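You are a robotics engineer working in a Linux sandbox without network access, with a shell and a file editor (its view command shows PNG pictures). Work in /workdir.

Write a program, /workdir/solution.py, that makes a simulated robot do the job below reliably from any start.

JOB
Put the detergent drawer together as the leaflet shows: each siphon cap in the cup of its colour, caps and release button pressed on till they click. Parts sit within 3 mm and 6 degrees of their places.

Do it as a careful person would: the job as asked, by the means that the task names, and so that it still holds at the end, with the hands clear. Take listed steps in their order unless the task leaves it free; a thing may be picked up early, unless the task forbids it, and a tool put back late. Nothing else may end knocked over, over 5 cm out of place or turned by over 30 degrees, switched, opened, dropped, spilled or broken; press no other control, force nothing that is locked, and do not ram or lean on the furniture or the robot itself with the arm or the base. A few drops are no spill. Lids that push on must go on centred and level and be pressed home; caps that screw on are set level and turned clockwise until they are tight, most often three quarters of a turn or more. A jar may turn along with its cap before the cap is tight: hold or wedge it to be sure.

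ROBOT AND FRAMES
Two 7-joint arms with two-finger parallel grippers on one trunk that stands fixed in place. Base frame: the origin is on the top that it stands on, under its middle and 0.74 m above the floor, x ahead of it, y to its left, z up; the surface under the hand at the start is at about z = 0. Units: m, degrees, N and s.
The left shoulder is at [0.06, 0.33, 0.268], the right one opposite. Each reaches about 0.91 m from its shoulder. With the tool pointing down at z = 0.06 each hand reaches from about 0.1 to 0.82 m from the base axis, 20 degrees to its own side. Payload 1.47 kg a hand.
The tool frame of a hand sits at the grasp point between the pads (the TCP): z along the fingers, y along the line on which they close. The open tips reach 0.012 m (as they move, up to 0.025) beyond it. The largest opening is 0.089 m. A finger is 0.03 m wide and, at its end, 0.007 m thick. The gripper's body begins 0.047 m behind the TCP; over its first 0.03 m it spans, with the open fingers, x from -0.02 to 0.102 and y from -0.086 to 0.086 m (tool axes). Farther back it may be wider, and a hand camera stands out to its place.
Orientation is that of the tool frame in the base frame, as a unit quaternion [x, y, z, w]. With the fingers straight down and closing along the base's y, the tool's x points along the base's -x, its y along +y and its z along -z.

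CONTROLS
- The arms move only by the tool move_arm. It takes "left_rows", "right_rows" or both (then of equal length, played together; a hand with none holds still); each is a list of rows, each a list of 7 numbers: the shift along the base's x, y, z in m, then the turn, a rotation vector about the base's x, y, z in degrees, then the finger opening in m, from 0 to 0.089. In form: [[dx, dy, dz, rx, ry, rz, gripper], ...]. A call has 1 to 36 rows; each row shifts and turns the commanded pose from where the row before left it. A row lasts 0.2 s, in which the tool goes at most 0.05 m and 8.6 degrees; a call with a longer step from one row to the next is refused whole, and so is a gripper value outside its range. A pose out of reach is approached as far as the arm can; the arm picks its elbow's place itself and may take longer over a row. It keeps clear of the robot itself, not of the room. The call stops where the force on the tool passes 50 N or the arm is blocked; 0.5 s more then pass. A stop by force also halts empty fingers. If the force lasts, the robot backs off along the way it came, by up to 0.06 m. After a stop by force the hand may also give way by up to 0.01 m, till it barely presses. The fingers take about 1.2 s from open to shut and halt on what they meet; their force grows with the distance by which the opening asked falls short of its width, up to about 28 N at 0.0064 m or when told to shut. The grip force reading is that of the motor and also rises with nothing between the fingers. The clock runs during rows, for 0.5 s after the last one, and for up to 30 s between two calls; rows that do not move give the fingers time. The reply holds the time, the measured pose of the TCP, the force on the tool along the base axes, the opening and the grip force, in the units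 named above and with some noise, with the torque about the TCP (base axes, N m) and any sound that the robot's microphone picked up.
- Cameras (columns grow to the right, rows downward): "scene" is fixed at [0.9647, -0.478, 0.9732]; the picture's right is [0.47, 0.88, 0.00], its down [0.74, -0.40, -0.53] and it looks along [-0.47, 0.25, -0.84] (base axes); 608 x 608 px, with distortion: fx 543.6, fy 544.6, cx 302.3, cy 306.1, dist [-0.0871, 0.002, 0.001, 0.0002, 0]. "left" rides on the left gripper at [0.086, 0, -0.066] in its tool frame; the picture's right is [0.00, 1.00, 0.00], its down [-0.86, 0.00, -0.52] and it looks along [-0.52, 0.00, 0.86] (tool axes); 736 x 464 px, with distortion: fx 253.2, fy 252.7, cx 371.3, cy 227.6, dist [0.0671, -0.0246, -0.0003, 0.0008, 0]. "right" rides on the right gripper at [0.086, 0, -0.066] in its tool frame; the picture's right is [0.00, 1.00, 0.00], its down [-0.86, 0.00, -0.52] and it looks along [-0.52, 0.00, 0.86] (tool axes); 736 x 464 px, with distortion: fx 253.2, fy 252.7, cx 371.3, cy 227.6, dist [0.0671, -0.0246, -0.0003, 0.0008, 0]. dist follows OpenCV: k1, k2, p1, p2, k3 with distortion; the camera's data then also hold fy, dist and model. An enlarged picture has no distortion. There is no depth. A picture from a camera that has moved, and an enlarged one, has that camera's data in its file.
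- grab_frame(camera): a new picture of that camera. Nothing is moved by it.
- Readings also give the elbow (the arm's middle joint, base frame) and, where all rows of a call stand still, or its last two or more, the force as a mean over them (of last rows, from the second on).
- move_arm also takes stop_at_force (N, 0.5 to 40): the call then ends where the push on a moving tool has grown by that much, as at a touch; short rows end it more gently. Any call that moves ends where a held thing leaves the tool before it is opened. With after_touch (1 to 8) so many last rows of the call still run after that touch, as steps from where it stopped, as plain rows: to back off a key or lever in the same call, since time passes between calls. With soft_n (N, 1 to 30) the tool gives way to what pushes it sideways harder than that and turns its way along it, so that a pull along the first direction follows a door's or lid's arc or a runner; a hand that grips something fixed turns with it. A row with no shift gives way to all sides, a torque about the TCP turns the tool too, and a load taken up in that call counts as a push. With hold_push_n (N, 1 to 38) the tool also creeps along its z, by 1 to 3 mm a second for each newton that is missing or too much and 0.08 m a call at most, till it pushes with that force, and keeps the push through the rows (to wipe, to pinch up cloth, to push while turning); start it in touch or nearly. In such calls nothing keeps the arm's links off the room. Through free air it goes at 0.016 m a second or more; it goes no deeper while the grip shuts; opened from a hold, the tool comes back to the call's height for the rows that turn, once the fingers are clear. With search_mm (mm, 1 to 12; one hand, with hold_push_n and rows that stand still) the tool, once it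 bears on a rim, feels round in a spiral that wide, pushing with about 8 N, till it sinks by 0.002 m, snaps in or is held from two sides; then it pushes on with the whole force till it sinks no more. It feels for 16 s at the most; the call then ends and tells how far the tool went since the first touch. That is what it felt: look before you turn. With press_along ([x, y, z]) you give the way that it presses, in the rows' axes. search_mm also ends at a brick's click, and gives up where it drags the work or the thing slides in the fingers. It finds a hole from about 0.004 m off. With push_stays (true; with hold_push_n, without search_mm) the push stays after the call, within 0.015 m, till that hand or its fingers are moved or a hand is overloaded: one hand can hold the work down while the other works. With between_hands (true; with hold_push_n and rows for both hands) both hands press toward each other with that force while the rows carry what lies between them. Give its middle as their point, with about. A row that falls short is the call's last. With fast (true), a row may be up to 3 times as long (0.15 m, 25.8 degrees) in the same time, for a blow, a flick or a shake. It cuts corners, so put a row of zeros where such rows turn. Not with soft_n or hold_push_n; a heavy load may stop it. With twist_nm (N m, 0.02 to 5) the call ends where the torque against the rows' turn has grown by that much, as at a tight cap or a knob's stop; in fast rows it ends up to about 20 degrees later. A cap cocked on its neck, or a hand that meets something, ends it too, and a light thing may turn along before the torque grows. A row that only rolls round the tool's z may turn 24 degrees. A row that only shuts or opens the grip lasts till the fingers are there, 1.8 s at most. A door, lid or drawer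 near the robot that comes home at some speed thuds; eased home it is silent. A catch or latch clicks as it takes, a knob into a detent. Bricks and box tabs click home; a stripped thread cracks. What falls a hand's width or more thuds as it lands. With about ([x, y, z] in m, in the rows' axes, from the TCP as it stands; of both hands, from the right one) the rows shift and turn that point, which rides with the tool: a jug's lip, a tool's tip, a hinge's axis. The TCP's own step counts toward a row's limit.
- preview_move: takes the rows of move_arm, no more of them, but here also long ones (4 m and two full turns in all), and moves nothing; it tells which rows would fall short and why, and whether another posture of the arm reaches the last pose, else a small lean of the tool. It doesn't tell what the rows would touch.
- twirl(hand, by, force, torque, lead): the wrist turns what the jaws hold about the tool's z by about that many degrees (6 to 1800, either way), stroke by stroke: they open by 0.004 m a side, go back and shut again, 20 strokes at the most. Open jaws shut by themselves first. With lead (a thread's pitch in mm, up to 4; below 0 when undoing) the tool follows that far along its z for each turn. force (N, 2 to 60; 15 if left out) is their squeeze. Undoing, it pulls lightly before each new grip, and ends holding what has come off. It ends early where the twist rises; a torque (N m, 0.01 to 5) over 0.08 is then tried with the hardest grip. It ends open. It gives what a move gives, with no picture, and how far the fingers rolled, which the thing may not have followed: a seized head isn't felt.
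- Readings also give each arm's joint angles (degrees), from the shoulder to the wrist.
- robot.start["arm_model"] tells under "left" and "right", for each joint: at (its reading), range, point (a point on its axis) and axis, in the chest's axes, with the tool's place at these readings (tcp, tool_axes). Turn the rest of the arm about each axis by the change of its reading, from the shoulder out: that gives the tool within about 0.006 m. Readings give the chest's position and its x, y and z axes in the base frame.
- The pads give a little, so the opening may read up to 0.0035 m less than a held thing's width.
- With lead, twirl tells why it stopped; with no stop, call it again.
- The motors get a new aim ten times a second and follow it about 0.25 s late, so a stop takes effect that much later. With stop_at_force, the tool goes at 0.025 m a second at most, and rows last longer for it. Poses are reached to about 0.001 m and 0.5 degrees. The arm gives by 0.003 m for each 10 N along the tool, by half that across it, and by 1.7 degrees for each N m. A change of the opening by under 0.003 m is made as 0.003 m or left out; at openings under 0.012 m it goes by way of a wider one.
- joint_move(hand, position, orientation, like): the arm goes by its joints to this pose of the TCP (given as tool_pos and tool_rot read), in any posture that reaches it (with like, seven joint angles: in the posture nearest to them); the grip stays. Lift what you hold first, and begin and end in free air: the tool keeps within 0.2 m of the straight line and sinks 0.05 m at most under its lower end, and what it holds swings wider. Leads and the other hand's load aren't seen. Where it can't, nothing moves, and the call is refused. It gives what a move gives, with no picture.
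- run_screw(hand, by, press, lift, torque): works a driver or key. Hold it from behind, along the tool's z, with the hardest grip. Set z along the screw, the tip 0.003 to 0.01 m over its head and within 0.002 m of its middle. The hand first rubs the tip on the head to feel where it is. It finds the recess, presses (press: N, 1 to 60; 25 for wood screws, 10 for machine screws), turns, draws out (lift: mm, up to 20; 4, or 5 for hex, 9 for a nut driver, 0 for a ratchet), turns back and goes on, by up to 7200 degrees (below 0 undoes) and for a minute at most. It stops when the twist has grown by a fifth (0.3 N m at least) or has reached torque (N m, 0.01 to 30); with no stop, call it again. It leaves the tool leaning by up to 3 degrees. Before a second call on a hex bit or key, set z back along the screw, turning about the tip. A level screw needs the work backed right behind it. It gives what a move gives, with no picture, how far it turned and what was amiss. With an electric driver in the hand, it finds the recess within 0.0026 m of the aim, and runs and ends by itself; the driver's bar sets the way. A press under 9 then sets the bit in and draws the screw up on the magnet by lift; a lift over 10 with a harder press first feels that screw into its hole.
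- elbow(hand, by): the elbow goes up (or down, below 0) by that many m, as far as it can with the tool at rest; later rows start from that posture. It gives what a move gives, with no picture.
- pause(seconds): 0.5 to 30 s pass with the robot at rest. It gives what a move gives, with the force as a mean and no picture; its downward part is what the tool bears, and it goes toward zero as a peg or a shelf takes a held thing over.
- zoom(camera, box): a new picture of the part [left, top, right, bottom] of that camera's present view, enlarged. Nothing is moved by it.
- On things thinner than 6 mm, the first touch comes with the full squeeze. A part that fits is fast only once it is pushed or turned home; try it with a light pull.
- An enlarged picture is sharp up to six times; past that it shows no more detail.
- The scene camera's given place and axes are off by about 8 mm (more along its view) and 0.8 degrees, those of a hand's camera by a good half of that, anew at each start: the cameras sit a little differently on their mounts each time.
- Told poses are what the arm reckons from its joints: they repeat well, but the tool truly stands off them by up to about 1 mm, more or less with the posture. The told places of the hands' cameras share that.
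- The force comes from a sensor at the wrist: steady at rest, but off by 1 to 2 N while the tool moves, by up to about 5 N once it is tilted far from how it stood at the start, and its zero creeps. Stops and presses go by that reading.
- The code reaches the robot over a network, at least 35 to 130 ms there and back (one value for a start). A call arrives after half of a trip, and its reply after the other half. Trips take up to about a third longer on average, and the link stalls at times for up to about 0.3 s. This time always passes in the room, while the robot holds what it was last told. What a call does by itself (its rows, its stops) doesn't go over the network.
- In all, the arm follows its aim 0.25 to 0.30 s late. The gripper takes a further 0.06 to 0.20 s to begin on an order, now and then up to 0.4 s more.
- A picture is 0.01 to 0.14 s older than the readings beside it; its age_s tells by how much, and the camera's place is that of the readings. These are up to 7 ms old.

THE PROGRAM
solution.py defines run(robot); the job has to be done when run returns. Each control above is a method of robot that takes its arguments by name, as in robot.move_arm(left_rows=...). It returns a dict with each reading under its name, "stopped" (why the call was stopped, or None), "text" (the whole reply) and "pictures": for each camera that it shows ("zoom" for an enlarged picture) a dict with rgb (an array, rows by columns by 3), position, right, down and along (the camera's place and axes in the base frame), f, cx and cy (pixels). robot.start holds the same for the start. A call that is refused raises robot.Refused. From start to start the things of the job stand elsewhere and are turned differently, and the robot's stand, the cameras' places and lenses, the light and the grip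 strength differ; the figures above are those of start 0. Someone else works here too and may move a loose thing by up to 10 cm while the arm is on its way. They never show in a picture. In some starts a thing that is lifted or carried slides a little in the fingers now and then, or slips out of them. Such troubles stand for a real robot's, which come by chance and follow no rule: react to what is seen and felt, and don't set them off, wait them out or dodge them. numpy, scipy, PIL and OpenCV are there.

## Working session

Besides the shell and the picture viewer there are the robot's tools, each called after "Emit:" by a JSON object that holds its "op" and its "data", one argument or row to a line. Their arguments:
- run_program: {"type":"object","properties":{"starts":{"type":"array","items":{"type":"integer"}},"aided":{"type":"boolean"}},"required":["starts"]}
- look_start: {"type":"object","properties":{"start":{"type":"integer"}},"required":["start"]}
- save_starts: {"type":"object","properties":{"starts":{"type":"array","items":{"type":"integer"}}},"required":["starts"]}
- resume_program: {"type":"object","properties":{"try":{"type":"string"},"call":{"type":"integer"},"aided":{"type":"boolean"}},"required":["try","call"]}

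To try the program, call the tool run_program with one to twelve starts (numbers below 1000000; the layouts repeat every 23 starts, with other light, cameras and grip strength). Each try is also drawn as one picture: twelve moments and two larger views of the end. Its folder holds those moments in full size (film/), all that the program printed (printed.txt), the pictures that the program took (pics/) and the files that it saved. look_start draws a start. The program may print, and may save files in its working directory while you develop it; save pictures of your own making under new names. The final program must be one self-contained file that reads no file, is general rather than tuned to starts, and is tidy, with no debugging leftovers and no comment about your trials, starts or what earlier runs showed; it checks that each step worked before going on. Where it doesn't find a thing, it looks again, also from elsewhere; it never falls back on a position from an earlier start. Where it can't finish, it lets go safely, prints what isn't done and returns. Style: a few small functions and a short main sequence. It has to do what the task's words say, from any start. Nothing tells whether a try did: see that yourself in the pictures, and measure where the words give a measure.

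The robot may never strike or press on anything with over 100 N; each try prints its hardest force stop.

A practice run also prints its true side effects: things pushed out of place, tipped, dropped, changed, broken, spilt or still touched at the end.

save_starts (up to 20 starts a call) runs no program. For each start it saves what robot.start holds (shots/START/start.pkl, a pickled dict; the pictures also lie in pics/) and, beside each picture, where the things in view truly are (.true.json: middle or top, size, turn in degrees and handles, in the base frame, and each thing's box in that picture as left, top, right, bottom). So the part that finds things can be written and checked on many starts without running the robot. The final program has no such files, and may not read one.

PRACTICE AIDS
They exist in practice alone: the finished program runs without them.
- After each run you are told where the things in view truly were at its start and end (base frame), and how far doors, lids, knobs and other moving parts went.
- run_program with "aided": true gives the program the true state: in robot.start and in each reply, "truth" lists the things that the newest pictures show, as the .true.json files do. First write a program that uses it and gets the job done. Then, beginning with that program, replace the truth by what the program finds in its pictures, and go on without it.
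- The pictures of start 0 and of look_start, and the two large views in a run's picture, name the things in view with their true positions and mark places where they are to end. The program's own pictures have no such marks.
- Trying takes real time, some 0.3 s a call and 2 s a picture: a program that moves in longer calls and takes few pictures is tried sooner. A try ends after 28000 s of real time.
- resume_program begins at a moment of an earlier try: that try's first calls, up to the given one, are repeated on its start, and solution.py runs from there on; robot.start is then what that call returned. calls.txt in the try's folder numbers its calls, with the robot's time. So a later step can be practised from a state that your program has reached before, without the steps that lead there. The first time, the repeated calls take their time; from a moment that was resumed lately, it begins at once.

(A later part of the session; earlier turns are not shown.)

```bash
cd /workdir && W=170 tmp/lg 026_start5 88 122; echo; W=170 tmp/lg 026_start5 296 312
```

```text
[88 134 394] mv r n12 d[0. 0. 0.] o0.0 hold_push_n=2.5 press_along=[0, 0, -1] -> p [276.4 -397.5 108.6] F [-0.2 -0.7 2.9] w24.0 g27.4 
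[89 134 397] mv r n1 d[0. 0. 1.5] o0.0 -> p [276.2 -397.1 109.7] F [0. 0. 0.] w24.0 g27.5 
[90 136 400] mv r n31 d[0. 0. -36.4] o0.0 saf=2.5 -> p [275.7 -396.4 108.7] F [0.1 -0.2 0.7] w24.0 g27.9 stopped in row 3 (right hand): force by as much as was asked; the
[91 138 411] mv r n12 d[0. 0. 0.] o0.0 hold_push_n=2.5 press_along=[0, 0, -1] -> p [276.2 -397.1 108.9] F [0.1 -0.6 0.8] w24.0 g28.0 
[92 139 414] mv r n1 d[0. 0. 1.5] o0.0 -> p [276.4 -397.1 110.] F [0.2 -0.2 0.1] w24.0 g27.7 
[93 140 419] mv r n31 d[0. 0. -36.7] o0.0 saf=2.5 -> p [276.4 -396.6 108.9] F [0.1 -0.2 0.6] w24.0 g28.2 stopped in row 3 (right hand): force by as much as was asked; the
[94 144 432] mv r n12 d[0. 0. 0.] o0.0 hold_push_n=2.5 press_along=[0, 0, -1] -> p [275.7 -396.3 108.7] F [-0.1 -0.4 0.8] w24.0 g27.5 
[95 144 436] mv r n1 d[0. 0. 1.5] o0.0 -> p [275.8 -396.4 109.4] F [0. -0.2 0.1] w24.0 g27.6 
[96 146 441] mv r n31 d[0. 0. -36.1] o0.0 saf=2.5 -> p [276.1 -396.5 108.7] F [0.1 -0.3 0.6] w24.0 g28.3 stopped in row 3 (right hand): force by as much as was asked; the
[97 146 443] fit flap q0.83 e96 c[276.1 -398.4 71.9] yaw-30.6 z[-0.01, 0.0, 1.0] d[0. -0. 0.] r[-0.1 0.1 -0.1] ERR[-0.9 -2.4 -1.1] yaw59.0 tilt1
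[97 146 443] fit flap q0.82 e95 c[276.1 -398.4 71.9] yaw-30.6 z[-0.01, 0.0, 1.0] d[0. 0. 0.1] r[-0.1 0.1 -0.1] ERR[-0.9 -2.4 -1.1] yaw59.0 tilt1
[97 146 443] fit flap q0.83 e96 c[276.1 -398.4 71.9] yaw-30.6 z[-0.01, 0.0, 1.0] d[0. 0. 0.1] r[-0.1 0.1 -0.1] ERR[-0.9 -2.4 -1.1] yaw59.0 tilt1
[98 146 446] mv r n1 d[0. 0. 4.3] o0.0 -> p [276.4 -396.4 112.8] F [0.1 -0.3 0.1] w24.0 g27.8 
[98 146 446] LINE_UP flap [-0.9 0.5 46.]
[99 146 448] fit drawer q0.83 e895 c[322.1 -375.5 22.8] yaw-121.0 z[0.0, 0.0, 1.0] d[-0.1 0.3 0.1] r[-0. -0. -0.2] ERR[-0.9 -1.5 -0.2] yaw-121.0 tilt0
[99 146 448] fit drawer q0.83 e895 c[322.1 -375.5 22.8] yaw-121.0 z[0.0, 0.0, 1.0] d[-0.1 0.3 0.1] r[-0. -0. -0.2] ERR[-0.9 -1.5 -0.2] yaw-121.0 tilt0
[100 146 450] fit flap q0.78 e80 c[276.1 -398.3 75.9] yaw-30.5 z[-0.01, 0.0, 1.0] d[0. 0. 0.] r[-0.1 -0.1 0.] ERR[-0.9 -2.3 -1.1] yaw59.0 tilt1
[100 146 450] fit flap q0.78 e80 c[276.1 -398.3 75.9] yaw-30.5 z[-0.01, 0.0, 1.0] d[0. 0. 0.] r[-0.1 -0.1 0.] ERR[-0.9 -2.3 -1.1] yaw59.0 tilt1
[100 146 450] fit flap q0.76 e76 c[276.1 -398.3 75.9] yaw-30.6 z[-0.01, 0.0, 1.0] d[0. -0. 0.] r[-0. -0.1 -0.] ERR[-0.9 -2.3 -1.1] yaw59.0 tilt1
[101 148 453] mv r n1 d[-2.2 1.1 0.9] r[0.1 0.5 -0.4] o0.0 -> p [273.7 -394.8 113.8] F [0.2 -0.2 0.1] w24.0 g27.9 
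[102 148 455] fit drawer q0.82 e876 c[322. -375.4 22.7] yaw-121.0 z[0.0, 0.0, 1.0] d[-0.1 0.1 -0.] ERR[-1. -1.4 -0.3] yaw-121.0 tilt0
[102 148 455] fit drawer q0.82 e876 c[322. -375.4 22.7] yaw-121.0 z[0.0, 0.0, 1.0] d[-0.1 0.1 -0.] ERR[-1. -1.4 -0.3] yaw-121.0 tilt0
[103 148 458] fit flap q0.83 e97 c[273.3 -396.9 76.9] yaw-31.1 z[0.0, 0.0, 1.0] d[-0.1 -0.1 -0.1] r[0.1 0.1 -0.] ERR[-1.7 -1.9 -1.1] yaw59.0 tilt1
[103 148 458] fit flap q0.83 e97 c[273.3 -396.9 76.9] yaw-31.1 z[0.0, 0.0, 1.0] d[-0.1 -0.1 -0.1] r[0.2 0.1 -0.] ERR[-1.7 -1.9 -1.1] yaw59.0 tilt1
[103 148 458] fit flap q0.83 e97 c[273.3 -396.9 76.9] yaw-31.1 z[0.0, 0.0, 1.0] d[-0.1 -0.1 -0.1] r[0.2 0.1 -0.] ERR[-1.7 -1.9 -1.1] yaw59.0 tilt1
[103 148 458] LOWER
[104 150 466] mv r n34 d[0. 0. -40.] o0.0 saf=2.5 -> p [274. -395.4 109.4] F [0.1 0. 0.6] w24.0 g28.0 stopped in row 7 (right hand): force by as much as was asked; the co
[105 153 480] mv r n12 d[0. 0. 0.] o0.0 hold_push_n=2.5 press_along=[0, 0, -1] -> p [274. -395.3 108.7] F [0.3 -0.5 0.3] w24.0 g27.9 
[106 154 484] mv r n1 d[0. 0. 1.5] o0.0 -> p [274.1 -395.1 110.7] F [0.1 -0.3 0.] w24.0 g27.6 
[107 161 509] mv r n31 d[0. 0. -36.9] o0.0 saf=2.5 -> p [273.8 -395.3 72.8] F [0.1 -0.2 0.] w24.0 g27.7 
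[108 161 510] fit flap q0.64 e22 c[273.4 -396.4 35.7] yaw-30.9 z[-0.03, -0.04, 1.0] d[-0. 1. -0.3] r[2.9 -1.8 0.4] ERR[-0.6 -1.4 -1.3] yaw59.0 tilt0
[108 161 510] fit flap q0.63 e36 c[274.4 -394.1 36.] yaw-32.4 z[-0.05, -0.14, 0.99] d[1. 3.4 0.1] r[8.4 -2.9 -1.2] ERR[0.4 0.9 -1.] yaw59.0 tilt0
[108 161 510] fit flap q0.63 e34 c[273.9 -396. 33.9] yaw-32.6 z[-0.06, -0.16, 0.98] d[0.4 1.4 -2.1] r[9.9 -3.5 -1.5] ERR[-0.1 -1. -3.1] yaw59.0 tilt0
[109 163 517] mv r n6 d[0. 0. 41.] o0.0 -> p [273.7 -395.5 114.2] F [0.3 -0.4 -0.1] w24.0 g28.2 
[109 163 517] -> False 49.0 [-1.9 2.9 46.6]
[109 163 517] SET_DOWN
[109 163 520] PRINT flap: no place to put the flap down
[109 163 520] RECOVER
[110 167 535] mv r n3 d[0. 0. 40.7] o0.0 -> p [273.8 -395.1 154.9] F [0.1 -0.3 -0.1] w24.0 g27.9 
[110 167 535] INSERT flap
[111 168 539] joint_move r dq0.5 q[16 -52 -24 166 -30 69 -47] -> p [275.6 -394. 157.] F [0.2 -0.2 0.] w24.0 g27.9 
[111 168 539] LINE_UP flap [0. 0. 46.]
[112 168 542] fit drawer q0.79 e797 c[321. -375.1 22.8] yaw-121.3 z[0.0, 0.0, 1.0] d[-1.1 0.3 0.1] r[0. -0. -0.3] ERR[-1. -1.1 -0.2] yaw-121.0 tilt0
[112 168 542] fit drawer q0.78 e772 c[320.9 -375.1 22.8] yaw-121.3 z[0.0, 0.0, 1.0] d[-1.1 0.3 0.1] r[0. -0. -0.3] ERR[-1.1 -1.1 -0.2] yaw-121.0 tilt0
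[113 168 545] fit flap q0.40 e-32 c[274.4 -397.5 119.7] yaw-31.9 z[-0.0, -0.01, 1.0] d[0.2 0.2 -0.1] r[0.8 -0.4 -1.1] ERR[0.4 1.5 -1.3] yaw60.0 tilt9
[113 168 545] fit flap q0.86 e103 c[273.2 -401.3 120.] yaw-29.4 z[0.04, 0.15, 0.99] d[-1.1 -3.6 0.2] r[-8.4 2.5 1.4] ERR[-0.8 -2.3 -1.] yaw60.0 tilt9
[113 168 545] fit flap q0.77 e83 c[273.3 -401.4 118.7] yaw-29.8 z[0.07, 0.18, 0.98] d[-0.9 -3.6 -1.1] r[-10.2 4. 0.9] ERR[-0.7 -2.4 -2.3] yaw60.0 tilt9
[114 170 550] mv r n3 d[-1.6 -1.1 -42.6] r[8.5 -2.7 -1.7] o0.0 -> p [273.8 -395. 114.] F [0. -0.3 0.2] w24.0 g27.8 
[115 170 552] fit drawer q0.81 e851 c[321. -375.3 22.7] yaw-121.3 z[0.0, 0.0, 1.0] d[0. -0.3 -0.1] r[-0. 0.1 -0.] ERR[-1. -1.3 -0.3] yaw-121.0 tilt0
[115 170 552] fit drawer q0.80 e835 c[321. -375.3 22.7] yaw-121.3 z[0.0, 0.0, 1.0] d[0. -0.3 -0.1] r[-0. 0.1 -0.] ERR[-1. -1.3 -0.3] yaw-121.0 tilt0
[116 170 555] fit flap q0.81 e90 c[273.3 -397. 77.1] yaw-31.3 z[0.0, 0.0, 1.0] d[0.2 0.1 0.2] r[-0. 0.3 -0.] ERR[-0.7 -2. -0.9] yaw59.0 tilt0
[116 170 555] fit flap q0.81 e90 c[273.3 -396.9 77.2] yaw-31.3 z[0.0, 0.0, 1.0] d[0.2 0.2 0.3] r[-0. 0.4 -0.] ERR[-0.7 -1.9 -0.8] yaw59.0 tilt0
[116 170 555] fit flap q0.81 e91 c[273.3 -396.9 77.2] yaw-31.3 z[0.0, 0.0, 1.0] d[0.2 0.2 0.3] r[-0. 0.4 -0.] ERR[-0.7 -1.9 -0.8] yaw59.0 tilt0
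[117 172 558] mv r n1 d[-0.2 -0.2 -0.4] r[0.1 -0.2 0.] o0.0 -> p [273.9 -394.9 114.3] F [0.2 -0.3 0.1] w24.0 g27.8 
[117 172 558] LOWER
[118 178 583] mv r n31 d[0. 0. -37.] o0.0 saf=2.5 -> p [274.2 -395.6 76.5] F [0.1 -0.2 -0.1] w24.0 g28.3 
[119 178 585] fit flap q0.63 e28 c[273.1 -397.7 38.9] yaw-31.9 z[0.0, -0.01, 1.0] d[-0.6 -0.4 -0.5] r[0.8 -0.1 -0.6] ERR[-1.9 -2.7 -1.1] yaw59.0 tilt0
[119 178 585] fit flap q0.62 e25 c[272.7 -398.3 38.2] yaw-31.1 z[-0.02, -0.01, 1.0] d[-1. -0.9 -1.2] r[0.7 -1.2 0.2] ERR[-2.3 -3.3 -1.8] yaw59.0 tilt0
[119 178 585] fit flap q0.55 e12 c[272.9 -398.3 36.7] yaw-31.7 z[0.02, 0.03, 1.0] d[-0.8 -0.9 -2.7] r[-1.4 1. -0.4] ERR[-2.1 -3.3 -3.3] yaw59.0 tilt0
[120 180 590] mv r n1 d[0. 0. 0.] o32.0 -> p [274.1 -395.6 76.5] F [0. -0.2 0.1] w32.0 g0.1 
[121 181 592] mv r n3 d[0. 0. 38.5] o32.0 -> p [274.1 -395. 115.4] F [0. -0.3 -0.2] w32.0 g0.0 
[122 183 597] mv r n1 d[0. 0. 0.] o89.0 -> p [274.3 -395.1 115.4] F [0.1 -0.4 0.] w89.0 g0.0 
[122 183 597] -> True 8.4 [0.2 -0.5 8.2]
[122 183 597] LOOK_AT_SEAT flap

[296 460 1432] mv r n1 d[0. 0. 0.] o0.0 -> p [331.9 -417.7 115.9] F [-0.3 0.1 0.] w0.0 g22.3 
[297 460 1434] joint_move r dq0.3 q[-20 -30 0 161 1 49 101] -> p [328.1 -422.7 135.] F [-0.1 0.2 -0.4] w0.0 g22.9 
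[298 463 1439] mv r n7 d[-0. 0.2 -49.7] r[-0.1 0.2 0.1] o0.0 -> p [327.4 -422.6 85.4] F [-0.1 0.2 -0.1] w0.0 g22.5 
[299 466 1451] mv r n19 d[0. 0. -29.4] o0.0 saf=25 -> p [329.4 -423.2 76.4] F [-0.7 0.4 2.7] w0.0 g22.2 heard: snap / stopped in row 15 (right hand): force by as much as 
[300 467 1454] mv r n3 d[0. 0. 38.2] o0.0 -> p [327.6 -422.2 114.1] F [-0.3 -0.1 0.1] w0.0 g23.0 
[301 469 1458] mv r n1 d[0. 0. 0.] o89.0 -> p [327.8 -422.3 114.2] F [-0.2 0.2 -0.3] w89.0 g0.0 
[301 469 1458] -> True
[301 469 1458] FIT_PART cover
[301 469 1458] PICK_UP
[301 469 1458] APPROACH
[302 473 1465] joint_move r dq2.6 q[28 -16 3 150 1 46 -1] -> p [358.2 -153. 134.7] F [-0.4 -0.1 -0.1] w89.0 g0.1 
[302 473 1465] LOOK cover
[302 473 1465] IDENTIFY ['cover'] [355.1 -151.4 9.3]
[303 473 1468] rec cover q0.79 e429 c[355.5 -151.2 8.9] yaw-59.0 z[-0.0, -0.0, 1.0] ERR[-1.5 -1.2 -0.1] yaw-59.0 tilt0
[303 473 1468] fit cover q0.79 e429 c[355.5 -151.2 8.9] yaw-59.0 z[-0.0, -0.0, 1.0] d[0.4 0.2 -0.4] r[0.2 -0.1 -0.] ERR[-1.5 -1.2 -0.1] yaw-59.0 tilt0
[303 473 1468] fit cover q0.79 e426 c[355.5 -151.2 9.] yaw-59.0 z[-0.0, -0.0, 1.0] d[0.5 0.2 -0.3] r[0.1 -0.1 -0.] ERR[-1.5 -1.2 -0.] yaw-59.0 tilt0
[305 477 1476] mv r n9 d[-0.1 0. -83.5] r[0.1 0. -0.] o14.0 -> p [358.1 -153. 50.9] F [0. 0.2 0.1] w14.4 g0.1 
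[306 477 1477] fit cover q0.10 e-528 c[355.3 -145.1 8.8] yaw-60.4 z[-0.0, -0.0, 1.0] d[-0.2 6. -0.1] r[-0. -0. -1.4] ERR[55.3 -61.1 -0.2] yaw-60.0 tilt0
[306 477 1477] PRINT cover: it is not where it was
[306 477 1477] RECOVER
[307 478 1480] mv r n1 d[0. 0. 0.] o22.4 -> p [358. -153. 51.] F [0.1 0.2 0.1] w22.4 g0.0 
[308 480 1482] mv r n5 d[0. 0. 64.3] o22.4 -> p [358.3 -152.9 116.] F [-0.2 0. -0.1] w22.4 g0.0 
[309 482 1486] mv r n1 d[0. 0. 0.] o89.0 -> p [358.5 -152.9 116.] F [-0.2 0. 0.] w89.0 g0.0 
[309 482 1486] IDENTIFY ['cover'] [355.5 -151.2 18.]
[310 482 1488] rec cover q0.64 e215 c[297.9 -85.5 8.9] yaw-59.5 z[0.0, -0.0, 1.0] ERR[-2.1 -1.5 -0.1] yaw-60.0 tilt0
[310 482 1488] PICK_UP
[310 482 1488] APPROACH
[311 484 1493] joint_move r dq0.6 q[34 -17 12 151 5 46 11] -> p [300.2 -87.6 135.3] F [-0.1 0.1 0.3] w89.0 g0.0 
[311 484 1493] LOOK cover
[311 484 1493] IDENTIFY ['cover'] [297.9 -85.5 8.9]
[312 484 1496] rec cover q0.80 e437 c[297.9 -85.7 8.9] yaw-59.5 z[-0.0, -0.0, 1.0] ERR[-2.1 -1.7 -0.1] yaw-60.0 tilt0
[312 484 1496] fit cover q0.80 e437 c[297.9 -85.7 8.9] yaw-59.6 z[-0.0, -0.0, 1.0] d[0.1 -0.2 0.] r[0.1 -0.1 -0.] ERR[-2.1 -1.7 -0.1] yaw-60.0 tilt0
[312 484 1496] fit cover q0.80 e437 c[297.9 -85.7 8.9] yaw-59.6 z[0.0, -0.0, 1.0] d[0.1 -0.2 -0.] r[0.1 -0.1 -0.] ERR[-2.1 -1.7 -0.1] yaw-60.0 tilt0
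```

```bash
cd /workdir && W=170 tmp/lg 026_start8 368 422
```

```text
[368 584 1825] mv r n7 d[0. 0.5 -52.5] r[0.2 0.1 0.2] o0.0 -> p [299.2 -520.9 82.6] F [0. 0. 0.] w0.0 g22.5 
[369 587 1837] mv r n17 d[0. 0. -26.2] o0.0 saf=25 -> p [299. -520.8 76.8] F [-1.1 1. 2.4] w0.0 g22.1 heard: snap / stopped in row 12 (right hand): force by as much as wa
[370 588 1840] mv r n3 d[0. 0. 37.9] o0.0 -> p [299.2 -521.1 114.4] F [-0.2 0. 0.] w0.0 g23.1 
[371 590 1844] mv r n1 d[0. 0. 0.] o89.0 -> p [298.9 -521.1 114.1] F [0. 0. 0.2] w88.6 g0.1 
[371 590 1844] -> True
[371 590 1844] FIT_PART front
[371 590 1845] PICK_UP
[371 590 1845] APPROACH
[372 594 1853] joint_move r dq0.5 q[34 -41 21 164 19 71 11] -> p [156.3 -158.7 135.5] F [0.2 0.1 0.1] w88.6 g0.1 
[372 594 1853] LOOK front
[372 594 1853] IDENTIFY ['front'] [152.1 -156.5 28.5]
[373 594 1856] rec front q0.88 e415 c[151.7 -157.1 28.6] yaw118.3 z[-0.0, 0.0, 1.0] ERR[0.7 1.9 -0.4] yaw118.0 tilt0
[373 594 1856] fit front q0.82 e334 c[152. -157.4 28.8] yaw118.2 z[-0.01, 0.01, 1.0] d[-0.1 -0.9 0.3] r[-0.3 -0.3 0.1] ERR[1. 1.6 -0.2] yaw118.0 tilt0
[373 594 1857] fit front q0.82 e338 c[152. -157.4 28.7] yaw118.2 z[-0.01, 0.01, 1.0] d[-0.1 -0.9 0.2] r[-0.3 -0.3 0.1] ERR[1. 1.6 -0.3] yaw118.0 tilt0
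[375 597 1863] mv r n5 d[-0.2 -0.9 -40.7] r[0.3 0.2 -0.] o27.0 -> p [156.1 -160.2 94.8] F [0. 0.6 0.] w26.6 g0.1 
[376 597 1865] fit front q0.82 e322 c[151.7 -157.2 28.4] yaw118.2 z[-0.0, 0.0, 1.0] d[-0. -0.1 -0.2] r[-0.1 -0.1 -0.1] ERR[0.7 1.8 -0.6] yaw118.0 tilt0
[377 600 1870] mv r n9 d[-0.2 0.4 -33.3] r[-0.2 -0.1 -0.] o27.0 saf=5 -> p [156.2 -160.1 61.2] F [-0.2 0.3 0.1] w26.6 g0.0 
[378 601 1873] mv r n1 d[0. 0. 0.] o0.0 -> p [156.2 -159.9 61.2] F [-0.3 0.2 0.2] w19.4 g27.4 
[379 604 1880] mv r n10 d[0. 0. 126.1] o0.0 -> p [155.9 -159.9 187.6] F [-0.3 0.2 -0.2] w0.0 g14.7 heard: thud / stopped in row 10 (right hand): the held thing left the t
[379 604 1880] PRINT front: it has slipped out of the fingers
[379 604 1880] RECOVER
[380 605 1883] mv r n1 d[0. 0. 0.] o8.0 -> p [155.9 -159.9 187.5] F [-0.4 0.4 -0.1] w7.9 g0.0 
[381 607 1887] mv r n1 d[0. 0. 0.] o89.0 -> p [155.9 -159.9 187.4] F [-0.4 0.2 -0.1] w88.9 g0.0 
[381 607 1887] RUMMAGE front [151.8 -157.4 18.]
[381 607 1887] FACE [151.8 -157.4 18.] 155.9 28.1
[382 608 1890] joint_move r dq0.8 q[39 -65 21 169 20 75 -2] -> p [150.8 -159.1 174.3] F [-0.4 0.3 0.] w88.9 g0.0 
[383 608 1891] FACE [151.8 -157.4 18.] 155.9 148.1
[384 611 1897] joint_move r dq0.8 q[62 -62 0 170 0 72 -73] -> p [151.1 -159.1 174.1] F [-0.3 -0.1 -0.4] w88.9 g0.1 
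[385 611 1899] FACE [151.8 -157.4 18.] 155.9 268.1
[386 614 1904] joint_move r dq1.4 q[108 -46 -12 163 -24 76 -161] -> p [105.3 -132.1 164.2] F [0. -0.2 -0.2] w88.9 g0.0 
[387 614 1923] UNEARTH [136, 137, 138] cpu17 front q0.87 e1168 c[124.2 -132. 12.8] yaw-77.7 z[-0.2, 0.98, -0.04] ERR[1.2 2. -0.2] yaw-71.0 tilt90
[387 614 1923] PICK_UP
[387 614 1923] APPROACH
[388 633 1959] joint_move r dq0.5 q[73 -39 -12 165 3 65 -129] -> p [127.9 -131.7 135.] F [-0.2 0. 0.2] w88.9 g0.2 
[388 633 1959] LOOK front
[388 633 1959] IDENTIFY ['front'] [124.2 -132. 12.8]
[389 633 1961] fit front q0.93 e427 c[123.9 -131.9 12.6] yaw-76.1 z[-0.2, 0.98, -0.04] d[-0.3 0.1 -0.2] r[0.2 -0. -0.] ERR[0.9 2.1 -0.4] yaw-71.0 tilt90
[389 633 1961] fit front q0.94 e434 c[123.9 -131.9 12.7] yaw-76.6 z[-0.2, 0.98, -0.04] d[-0.3 0.1 -0.2] r[0.1 -0. -0.] ERR[0.9 2.1 -0.3] yaw-71.0 tilt90
[391 636 1966] mv r n8 d[-0.7 -0.4 -74.] r[0. 0.1 0.2] o66.0 -> p [126.8 -133.4 60.9] F [-0.2 0. -0.1] w65.9 g0.0 
[392 636 1968] fit front q0.79 e305 c[123.7 -131.5 12.4] yaw-74.7 z[-0.2, 0.98, -0.04] d[-0.3 0.4 -0.2] r[-0. -0.1 -0.] ERR[0.7 2.5 -0.6] yaw-71.0 tilt90
[393 636 1970] mv r n1 d[0.1 1.4 -0.2] r[0.2 -0.1 -0.4] o66.0 -> p [127. -131.4 61.] F [-0.1 0.2 -0.2] w65.9 g0.0 
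[394 639 1975] mv r n9 d[-0.1 -0.6 -32.9] r[-0.3 -0.1 0.1] o66.0 saf=5 -> p [126.9 -132.2 27.] F [0. 0.3 0.] w65.9 g0.1 
[395 641 1981] mv r n1 d[0. 0. 0.] o0.0 -> p [126.9 -132.1 27.8] F [0. -0.7 3.9] w58.3 g26.9 
[396 644 1990] mv r n10 d[0. 0. 127.] o0.0 -> p [126.4 -132.7 154.5] F [-0.3 -0.2 -1.3] w58.3 g27.3 
[397 644 1992] fit front q0.79 e268 c[123.4 -132.1 139.] yaw-68.7 z[-0.2, 0.98, -0.07] d[0. 0.5 0.1] r[-1.2 -0.8 0.2] ERR[0.4 1.9 -1.] yaw-82.0 tilt90
[397 644 1992] fit front q0.77 e255 c[123.4 -132. 139.6] yaw-55.5 z[-0.21, 0.98, -0.06] d[0. 0.6 0.6] r[-0.5 -1.4 0.4] ERR[0.4 2. -0.4] yaw-82.0 tilt90
[397 644 1992] fit front q0.83 e294 c[125.9 -131.6 138.8] yaw-73.7 z[-0.2, 0.98, -0.08] d[2.5 1. -0.2] r[-2.2 -0.8 0.1] ERR[2.9 2.4 -1.2] yaw-82.0 tilt90
[397 644 1992] grasp w 58.0 cost 3.5 onward 31.6 lean 15.0
[397 644 1992] SET_DOWN
[398 646 2002] joint_move r dq2.4 q[75 11 -12 115 19 61 -128] -> p [228.3 122.4 156.] F [0. 0.1 -0.9] w58.0 g26.2 
[399 646 2004] fit front q0.53 e27 c[225.9 126.8 140.9] yaw143.3 z[-0.0, 1.0, 0.0] d[0.5 1.7 -0.4] r[0. 0.5 0.] ERR[0.9 3.8 5.9] yaw118.0 tilt88
[399 646 2005] fit front q0.82 e280 c[225.5 125.3 134.8] yaw-99.3 z[-0.0, 1.0, -0.03] d[0.1 0.1 -6.5] r[-2.1 0.5 -0.] ERR[0.5 2.3 -0.2] yaw118.0 tilt88
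[399 646 2005] fit front q0.78 e252 c[225.6 125.7 135.9] yaw-92.3 z[-0.0, 0.99, -0.15] d[0.2 0.6 -5.4] r[-8.8 0.5 0.] ERR[0.6 2.7 0.9] yaw118.0 tilt88
[400 649 2011] mv r n7 d[-0.6 -1. -109.8] r[1.9 -0.3 -0.1] o0.0 -> p [227.4 121.9 46.] F [-0.1 0.1 -0.7] w58.0 g26.3 
[401 649 2012] fit front q0.80 e284 c[224.5 125.1 23.8] yaw-158.9 z[0.0, 1.0, -0.0] d[-0. -0. -0.] r[0.1 0.2 -0.] ERR[0.5 2.1 -1.2] yaw101.0 tilt87
[401 649 2012] fit front q0.79 e277 c[224.5 125.1 23.8] yaw-167.8 z[0.0, 1.0, -0.0] d[-0. -0. -0.] r[0.2 0.2 -0.] ERR[0.5 2.1 -1.2] yaw101.0 tilt87
[401 649 2012] fit front q0.79 e277 c[224.5 125.1 23.7] yaw-165.8 z[0.0, 1.0, -0.0] d[-0. -0. -0.1] r[0.2 0.3 -0.] ERR[0.5 2.1 -1.3] yaw101.0 tilt87
[402 650 2015] mv r n1 d[0.4 -0.2 -7.7] r[0.1 -0.4 0.2] o0.0 -> p [227.5 121.2 38.6] F [-0.1 0.1 -0.5] w58.0 g26.8 
[403 652 2020] mv r n7 d[0. 0. -6.] o0.0 saf=2 -> p [227.5 121.3 36.3] F [0. 0.2 0.5] w58.0 g26.5 stopped in row 5 (right hand): force by as much as was asked; the comman
[404 653 2024] mv r n1 d[0. 0. 0.] o66.0 -> p [228.4 121.2 36.7] F [-0.1 -0.1 -0.1] w65.9 g0.0 
[405 655 2028] mv r n6 d[0. 0. 78.8] o66.0 -> p [228.1 121.6 115.5] F [0.1 0.1 -0.3] w65.9 g0.1 
[406 656 2030] mv r n1 d[0. 0. 0.] o89.0 -> p [228.2 121.4 114.4] F [0.3 0.2 -0.3] w88.9 g0.0 
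[406 656 2030] PICK_UP
[406 656 2030] APPROACH
[407 659 2035] joint_move r dq2.6 q[78 33 -10 88 9 83 -75] -> p [218.6 148.3 116.5] F [0.1 -0.4 -0.2] w88.9 g0.1 
[408 661 2040] joint_move r dq1.7 q[79 52 -6 58 -7 114 -16] -> p [224.6 142.5 135.4] F [0.4 -0.3 -0.3] w88.9 g0.1 
[408 661 2040] LOOK front
[408 661 2040] IDENTIFY ['front'] [225. 125. 13.]
[409 661 2043] rec front q0.35 e-215 c[226. 124.4 10.3] yaw-89.6 z[-0.01, 0.99, 0.16] ERR[2. 2.4 -2.7] yaw-90.0 tilt90
[409 661 2043] fit front q0.83 e382 c[225.2 122.7 12.2] yaw101.7 z[-0.01, 1.0, 0.01] d[0.2 -2.3 -0.8] r[0.5 0.1 0.4] ERR[1.2 0.7 -0.8] yaw-90.0 tilt90
[409 661 2043] fit front q0.85 e396 c[225.2 122.7 12.2] yaw99.9 z[-0.01, 1.0, 0.01] d[0.2 -2.3 -0.8] r[0.4 0.1 0.4] ERR[1.2 0.7 -0.8] yaw-90.0 tilt90
[411 664 2050] mv r n8 d[-0. -2.3 -79.] r[0.3 -0. 0.3] o88.0 -> p [223.9 140.3 55.6] F [0. -0.4 0.] w88.9 g0.1 
[412 664 2051] fit front q0.67 e153 c[225. 115.2 12.3] yaw88.1 z[-0.0, 1.0, 0.01] d[-0.2 -7.5 0.1] r[0. -0.1 -0.3] ERR[1. -6.8 -0.7] yaw-90.0 tilt90
[412 664 2051] PRINT front: it is not where it was
[412 664 2051] RECOVER
[413 666 2054] mv r n4 d[0. 0. 54.6] o88.0 -> p [223.7 140.6 110.7] F [-0.2 -0.4 0.] w88.9 g0.0 
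[413 666 2054] FACE [225. 115.2 18.] 260
[414 668 2058] joint_move r dq1.7 q[71 -1 -2 110 0 71 -20] -> p [224. 112.6 278.4] F [-0.3 -0.1 -0.4] w88.9 g0.1 
[414 668 2059] IDENTIFY ['front'] [225. 115.2 18.]
[415 668 2062] rec front q0.80 e335 c[225.7 123.8 12.4] yaw-85.3 z[-0.01, 1.0, -0.0] ERR[1.7 1.8 -0.6] yaw-90.0 tilt90
[415 668 2062] PICK_UP
[415 668 2062] APPROACH
[416 672 2068] joint_move r dq1.6 q[76 52 2 58 -12 114 -14] -> p [224.5 141.5 135.5] F [-0.1 -0.7 -0.5] w88.9 g0.1 
[416 672 2068] LOOK front
[416 672 2068] IDENTIFY ['front'] [225.7 123.8 12.4]
[417 672 2071] rec front q0.84 e391 c[225.2 122.6 12.2] yaw99.6 z[-0.01, 1.0, 0.01] ERR[1.2 0.6 -0.8] yaw-90.0 tilt90
[417 672 2071] fit front q0.84 e393 c[225.2 122.5 12.1] yaw101.6 z[-0.01, 1.0, 0.01] d[-0.5 -1.3 -0.3] r[0.6 0.1 -0.1] ERR[1.2 0.5 -0.9] yaw-90.0 tilt90
[417 672 2071] fit front q0.83 e385 c[225.2 122.5 12.1] yaw103.5 z[-0.01, 1.0, 0.01] d[-0.5 -1.4 -0.3] r[0.5 0.1 -0.] ERR[1.2 0.5 -0.9] yaw-90.0 tilt90
[419 676 2077] mv r n8 d[-0.3 -1.2 -79.6] r[0.3 -0. -0.1] o88.0 -> p [225.1 139.7 55.6] F [-0.4 -0.7 -0.1] w88.9 g0.1 
[420 676 2079] fit front q0.75 e242 c[225.2 115.4 12.1] yaw93.8 z[-0.0, 1.0, 0.01] d[-0. -7.1 -0.1] r[-0. -0.1 -0.4] ERR[1.2 -6.6 -0.9] yaw-90.0 tilt90
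[420 676 2079] PRINT front: it is not where it was
[420 676 2079] RECOVER
[421 677 2081] mv r n4 d[0. 0. 54.7] o88.0 -> p [225.1 139.7 109.9] F [-0.3 -0.4 -0.4] w88.9 g0.1 
[421 677 2081] FACE [225.2 115.4 18.] 260
[422 679 2085] joint_move r dq2.4 q[67 -1 2 110 0 71 -20] -> p [224.5 113.5 278.8] F [-0.1 -0.2 0.] w88.9 g0.1 
[422 679 2085] IDENTIFY ['front'] [225.2 115.4 18.]
```

```bash
cd /workdir && for f in runs/02[46]_*/log.txt; do grep -B1 "PRINT.*slipped" $f | grep -v PRINT | grep -v '^--' | cut -c1-130 | sed "s|^|$(echo $f | cut -d/ -f2) |"; done; grep -n "def best_fit" -A22 src/c_vision.py; grep -n "^UNMOVED\|^ON_TABLE\|^GRIPPED\|^SNUG\|^LOOSE\|^ASKEW\|^SEEN" src/*.py
```

```text
024_start21 [ 310   439 1304]  move_arm r n5 d[ -0.5   0.7 -78.5] r[-0.2 -0.3 -0.1] o0.0  -> p [220.6 140.7  62.1] F [-0.2  1.1 -0.3] w0.0 g22
024_start9 [ 106   158  452]  move_arm r n7 d[ 0.   0.  91.2] r[0. 0. 0.] o0.0  -> p [ 518.2 -445.4  132. ] F [ 0.4  0.4 -0.2] w0.0 g22.4 sto
026_start21 [ 142   214  653]  joint_move r dq1.9 q[ 20 -22 -32 150 127 -32 -22] -> p [ 347.  -520.2  166. ] F [ 0.1  0.8 -0.3] w0.0 g22.7 hea
026_start21 [ 200   321  980]  move_arm r n7 d[ 0.   0.  91.1] r[0. 0. 0.] o0.0  -> p [ 375.4 -615.7  125.7] F [-0.4  0.9 -0.5] w0.0 g21.9 sto
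026_start21 [ 351   595 1821]  joint_move r dq24.2 q[-39   1  -4 129 -15  38  50] LIKE[-49.  -4.   7. 133. -39.  23.  56.] -> p [ 407.8 -686.5
026_start21 [ 374   652 1986]  move_arm r n6 d[ -0.1  -0.4 -85.7] r[-0.   0.4  0.1] o0.0  -> p [ 424.6 -632.7   59.4] F [-0.2  1.2 -1.2] w0.0 
026_start8 [ 131   185  559]  move_arm r n7 d[ 0.   0.  89.1] r[0. 0. 0.] o0.0  -> p [ 488.7 -684.9  108.6] F [ 0.3 -0.1  0.3] w0.0 g22.9 sto
026_start8 [ 379   604 1880]  move_arm r n10 d[  0.    0.  126.1] r[0. 0. 0.] o0.0  -> p [ 155.9 -159.9  187.6] F [-0.3  0.2 -0.2] w0.0 g14.7
026_start8 [ 467   747 2267]  move_arm r n7 d[ 0.   0.  90.6] r[0. 0. 0.] o0.0  -> p [169.7  90.3 158.6] F [ 0.2 -0.1 -0.3] w0.0 g21.0 stoppe
026_start8 [ 483   788 2367]  move_arm r n9 d[  0.    0.  120.4] r[0. 0. 0.] o0.0  -> p [238.7  75.6 103.1] F [0.2 0.3 0.2] w0.0 g22.6 stoppe
026_start9 [ 179   284  872]  move_arm r n8 d[  0.    0.  111.5] r[0. 0. 0.] o0.0  -> p [ 488.1 -443.2  142.5] F [ 1.2 -1.3  0.1] w0.0 g18.6 
274:def best_fit(view, thing, tries, others, axes=np.eye(3)):
275-    """Fits from each pair of pose and spread in turn; a later fit has to be clearly better to count."""
276-    best = None
277-    for T, spread in tries:
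278-        found = fit([view], thing, T, spread, others, axes)
279-        if best is None or found.evidence > best.evidence + .1 * abs(best.evidence) + 3:
280-            best = found
281-        if best.quality > .93:
282-            break
283-    return best
284-
285-
286-def recognise(views, thing, spot, spread, others):
287-    """The fitted poses of the thing near a spot with their qualities, best first."""
288-    fits = [fit(views, thing, T, spread, others) for T in guesses(views[-1], thing, spot, others)]
289-    return sorted(fits, key=lambda found: -found.evidence)
290-
291-
292-class Search:
293-    """Looks for a part that may lie in any way on or in the known things, by the edges which those leave unexplained."""
294-
295-    def __init__(self, views, part, spot, others):
296-        self.views, self.part, self.spot, self.others = views, part, spot, others
src/c_vision.py:9:UNMOVED, ON_TABLE = np.array([[.8, .8, .4, .2, .2, .5], [5, 5, .5, .3, .3, 6]])
src/c_vision.py:10:SNUG, LOOSE, ASKEW = np.array([[.7, .7, .3, .4, .4, .7], [2, 2, 5, 4, 4, 3], [5, 5, 8, 12, 12, 8]])
src/c_vision.py:11:GRIPPED = np.array([[1, .7, .4, 1, 2, 1], [5, 1.5, 6, 3, 10, 3], [10, 2, 10, 4, 25, 4]])
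src/c_vision.py:12:SEEN = .62
```

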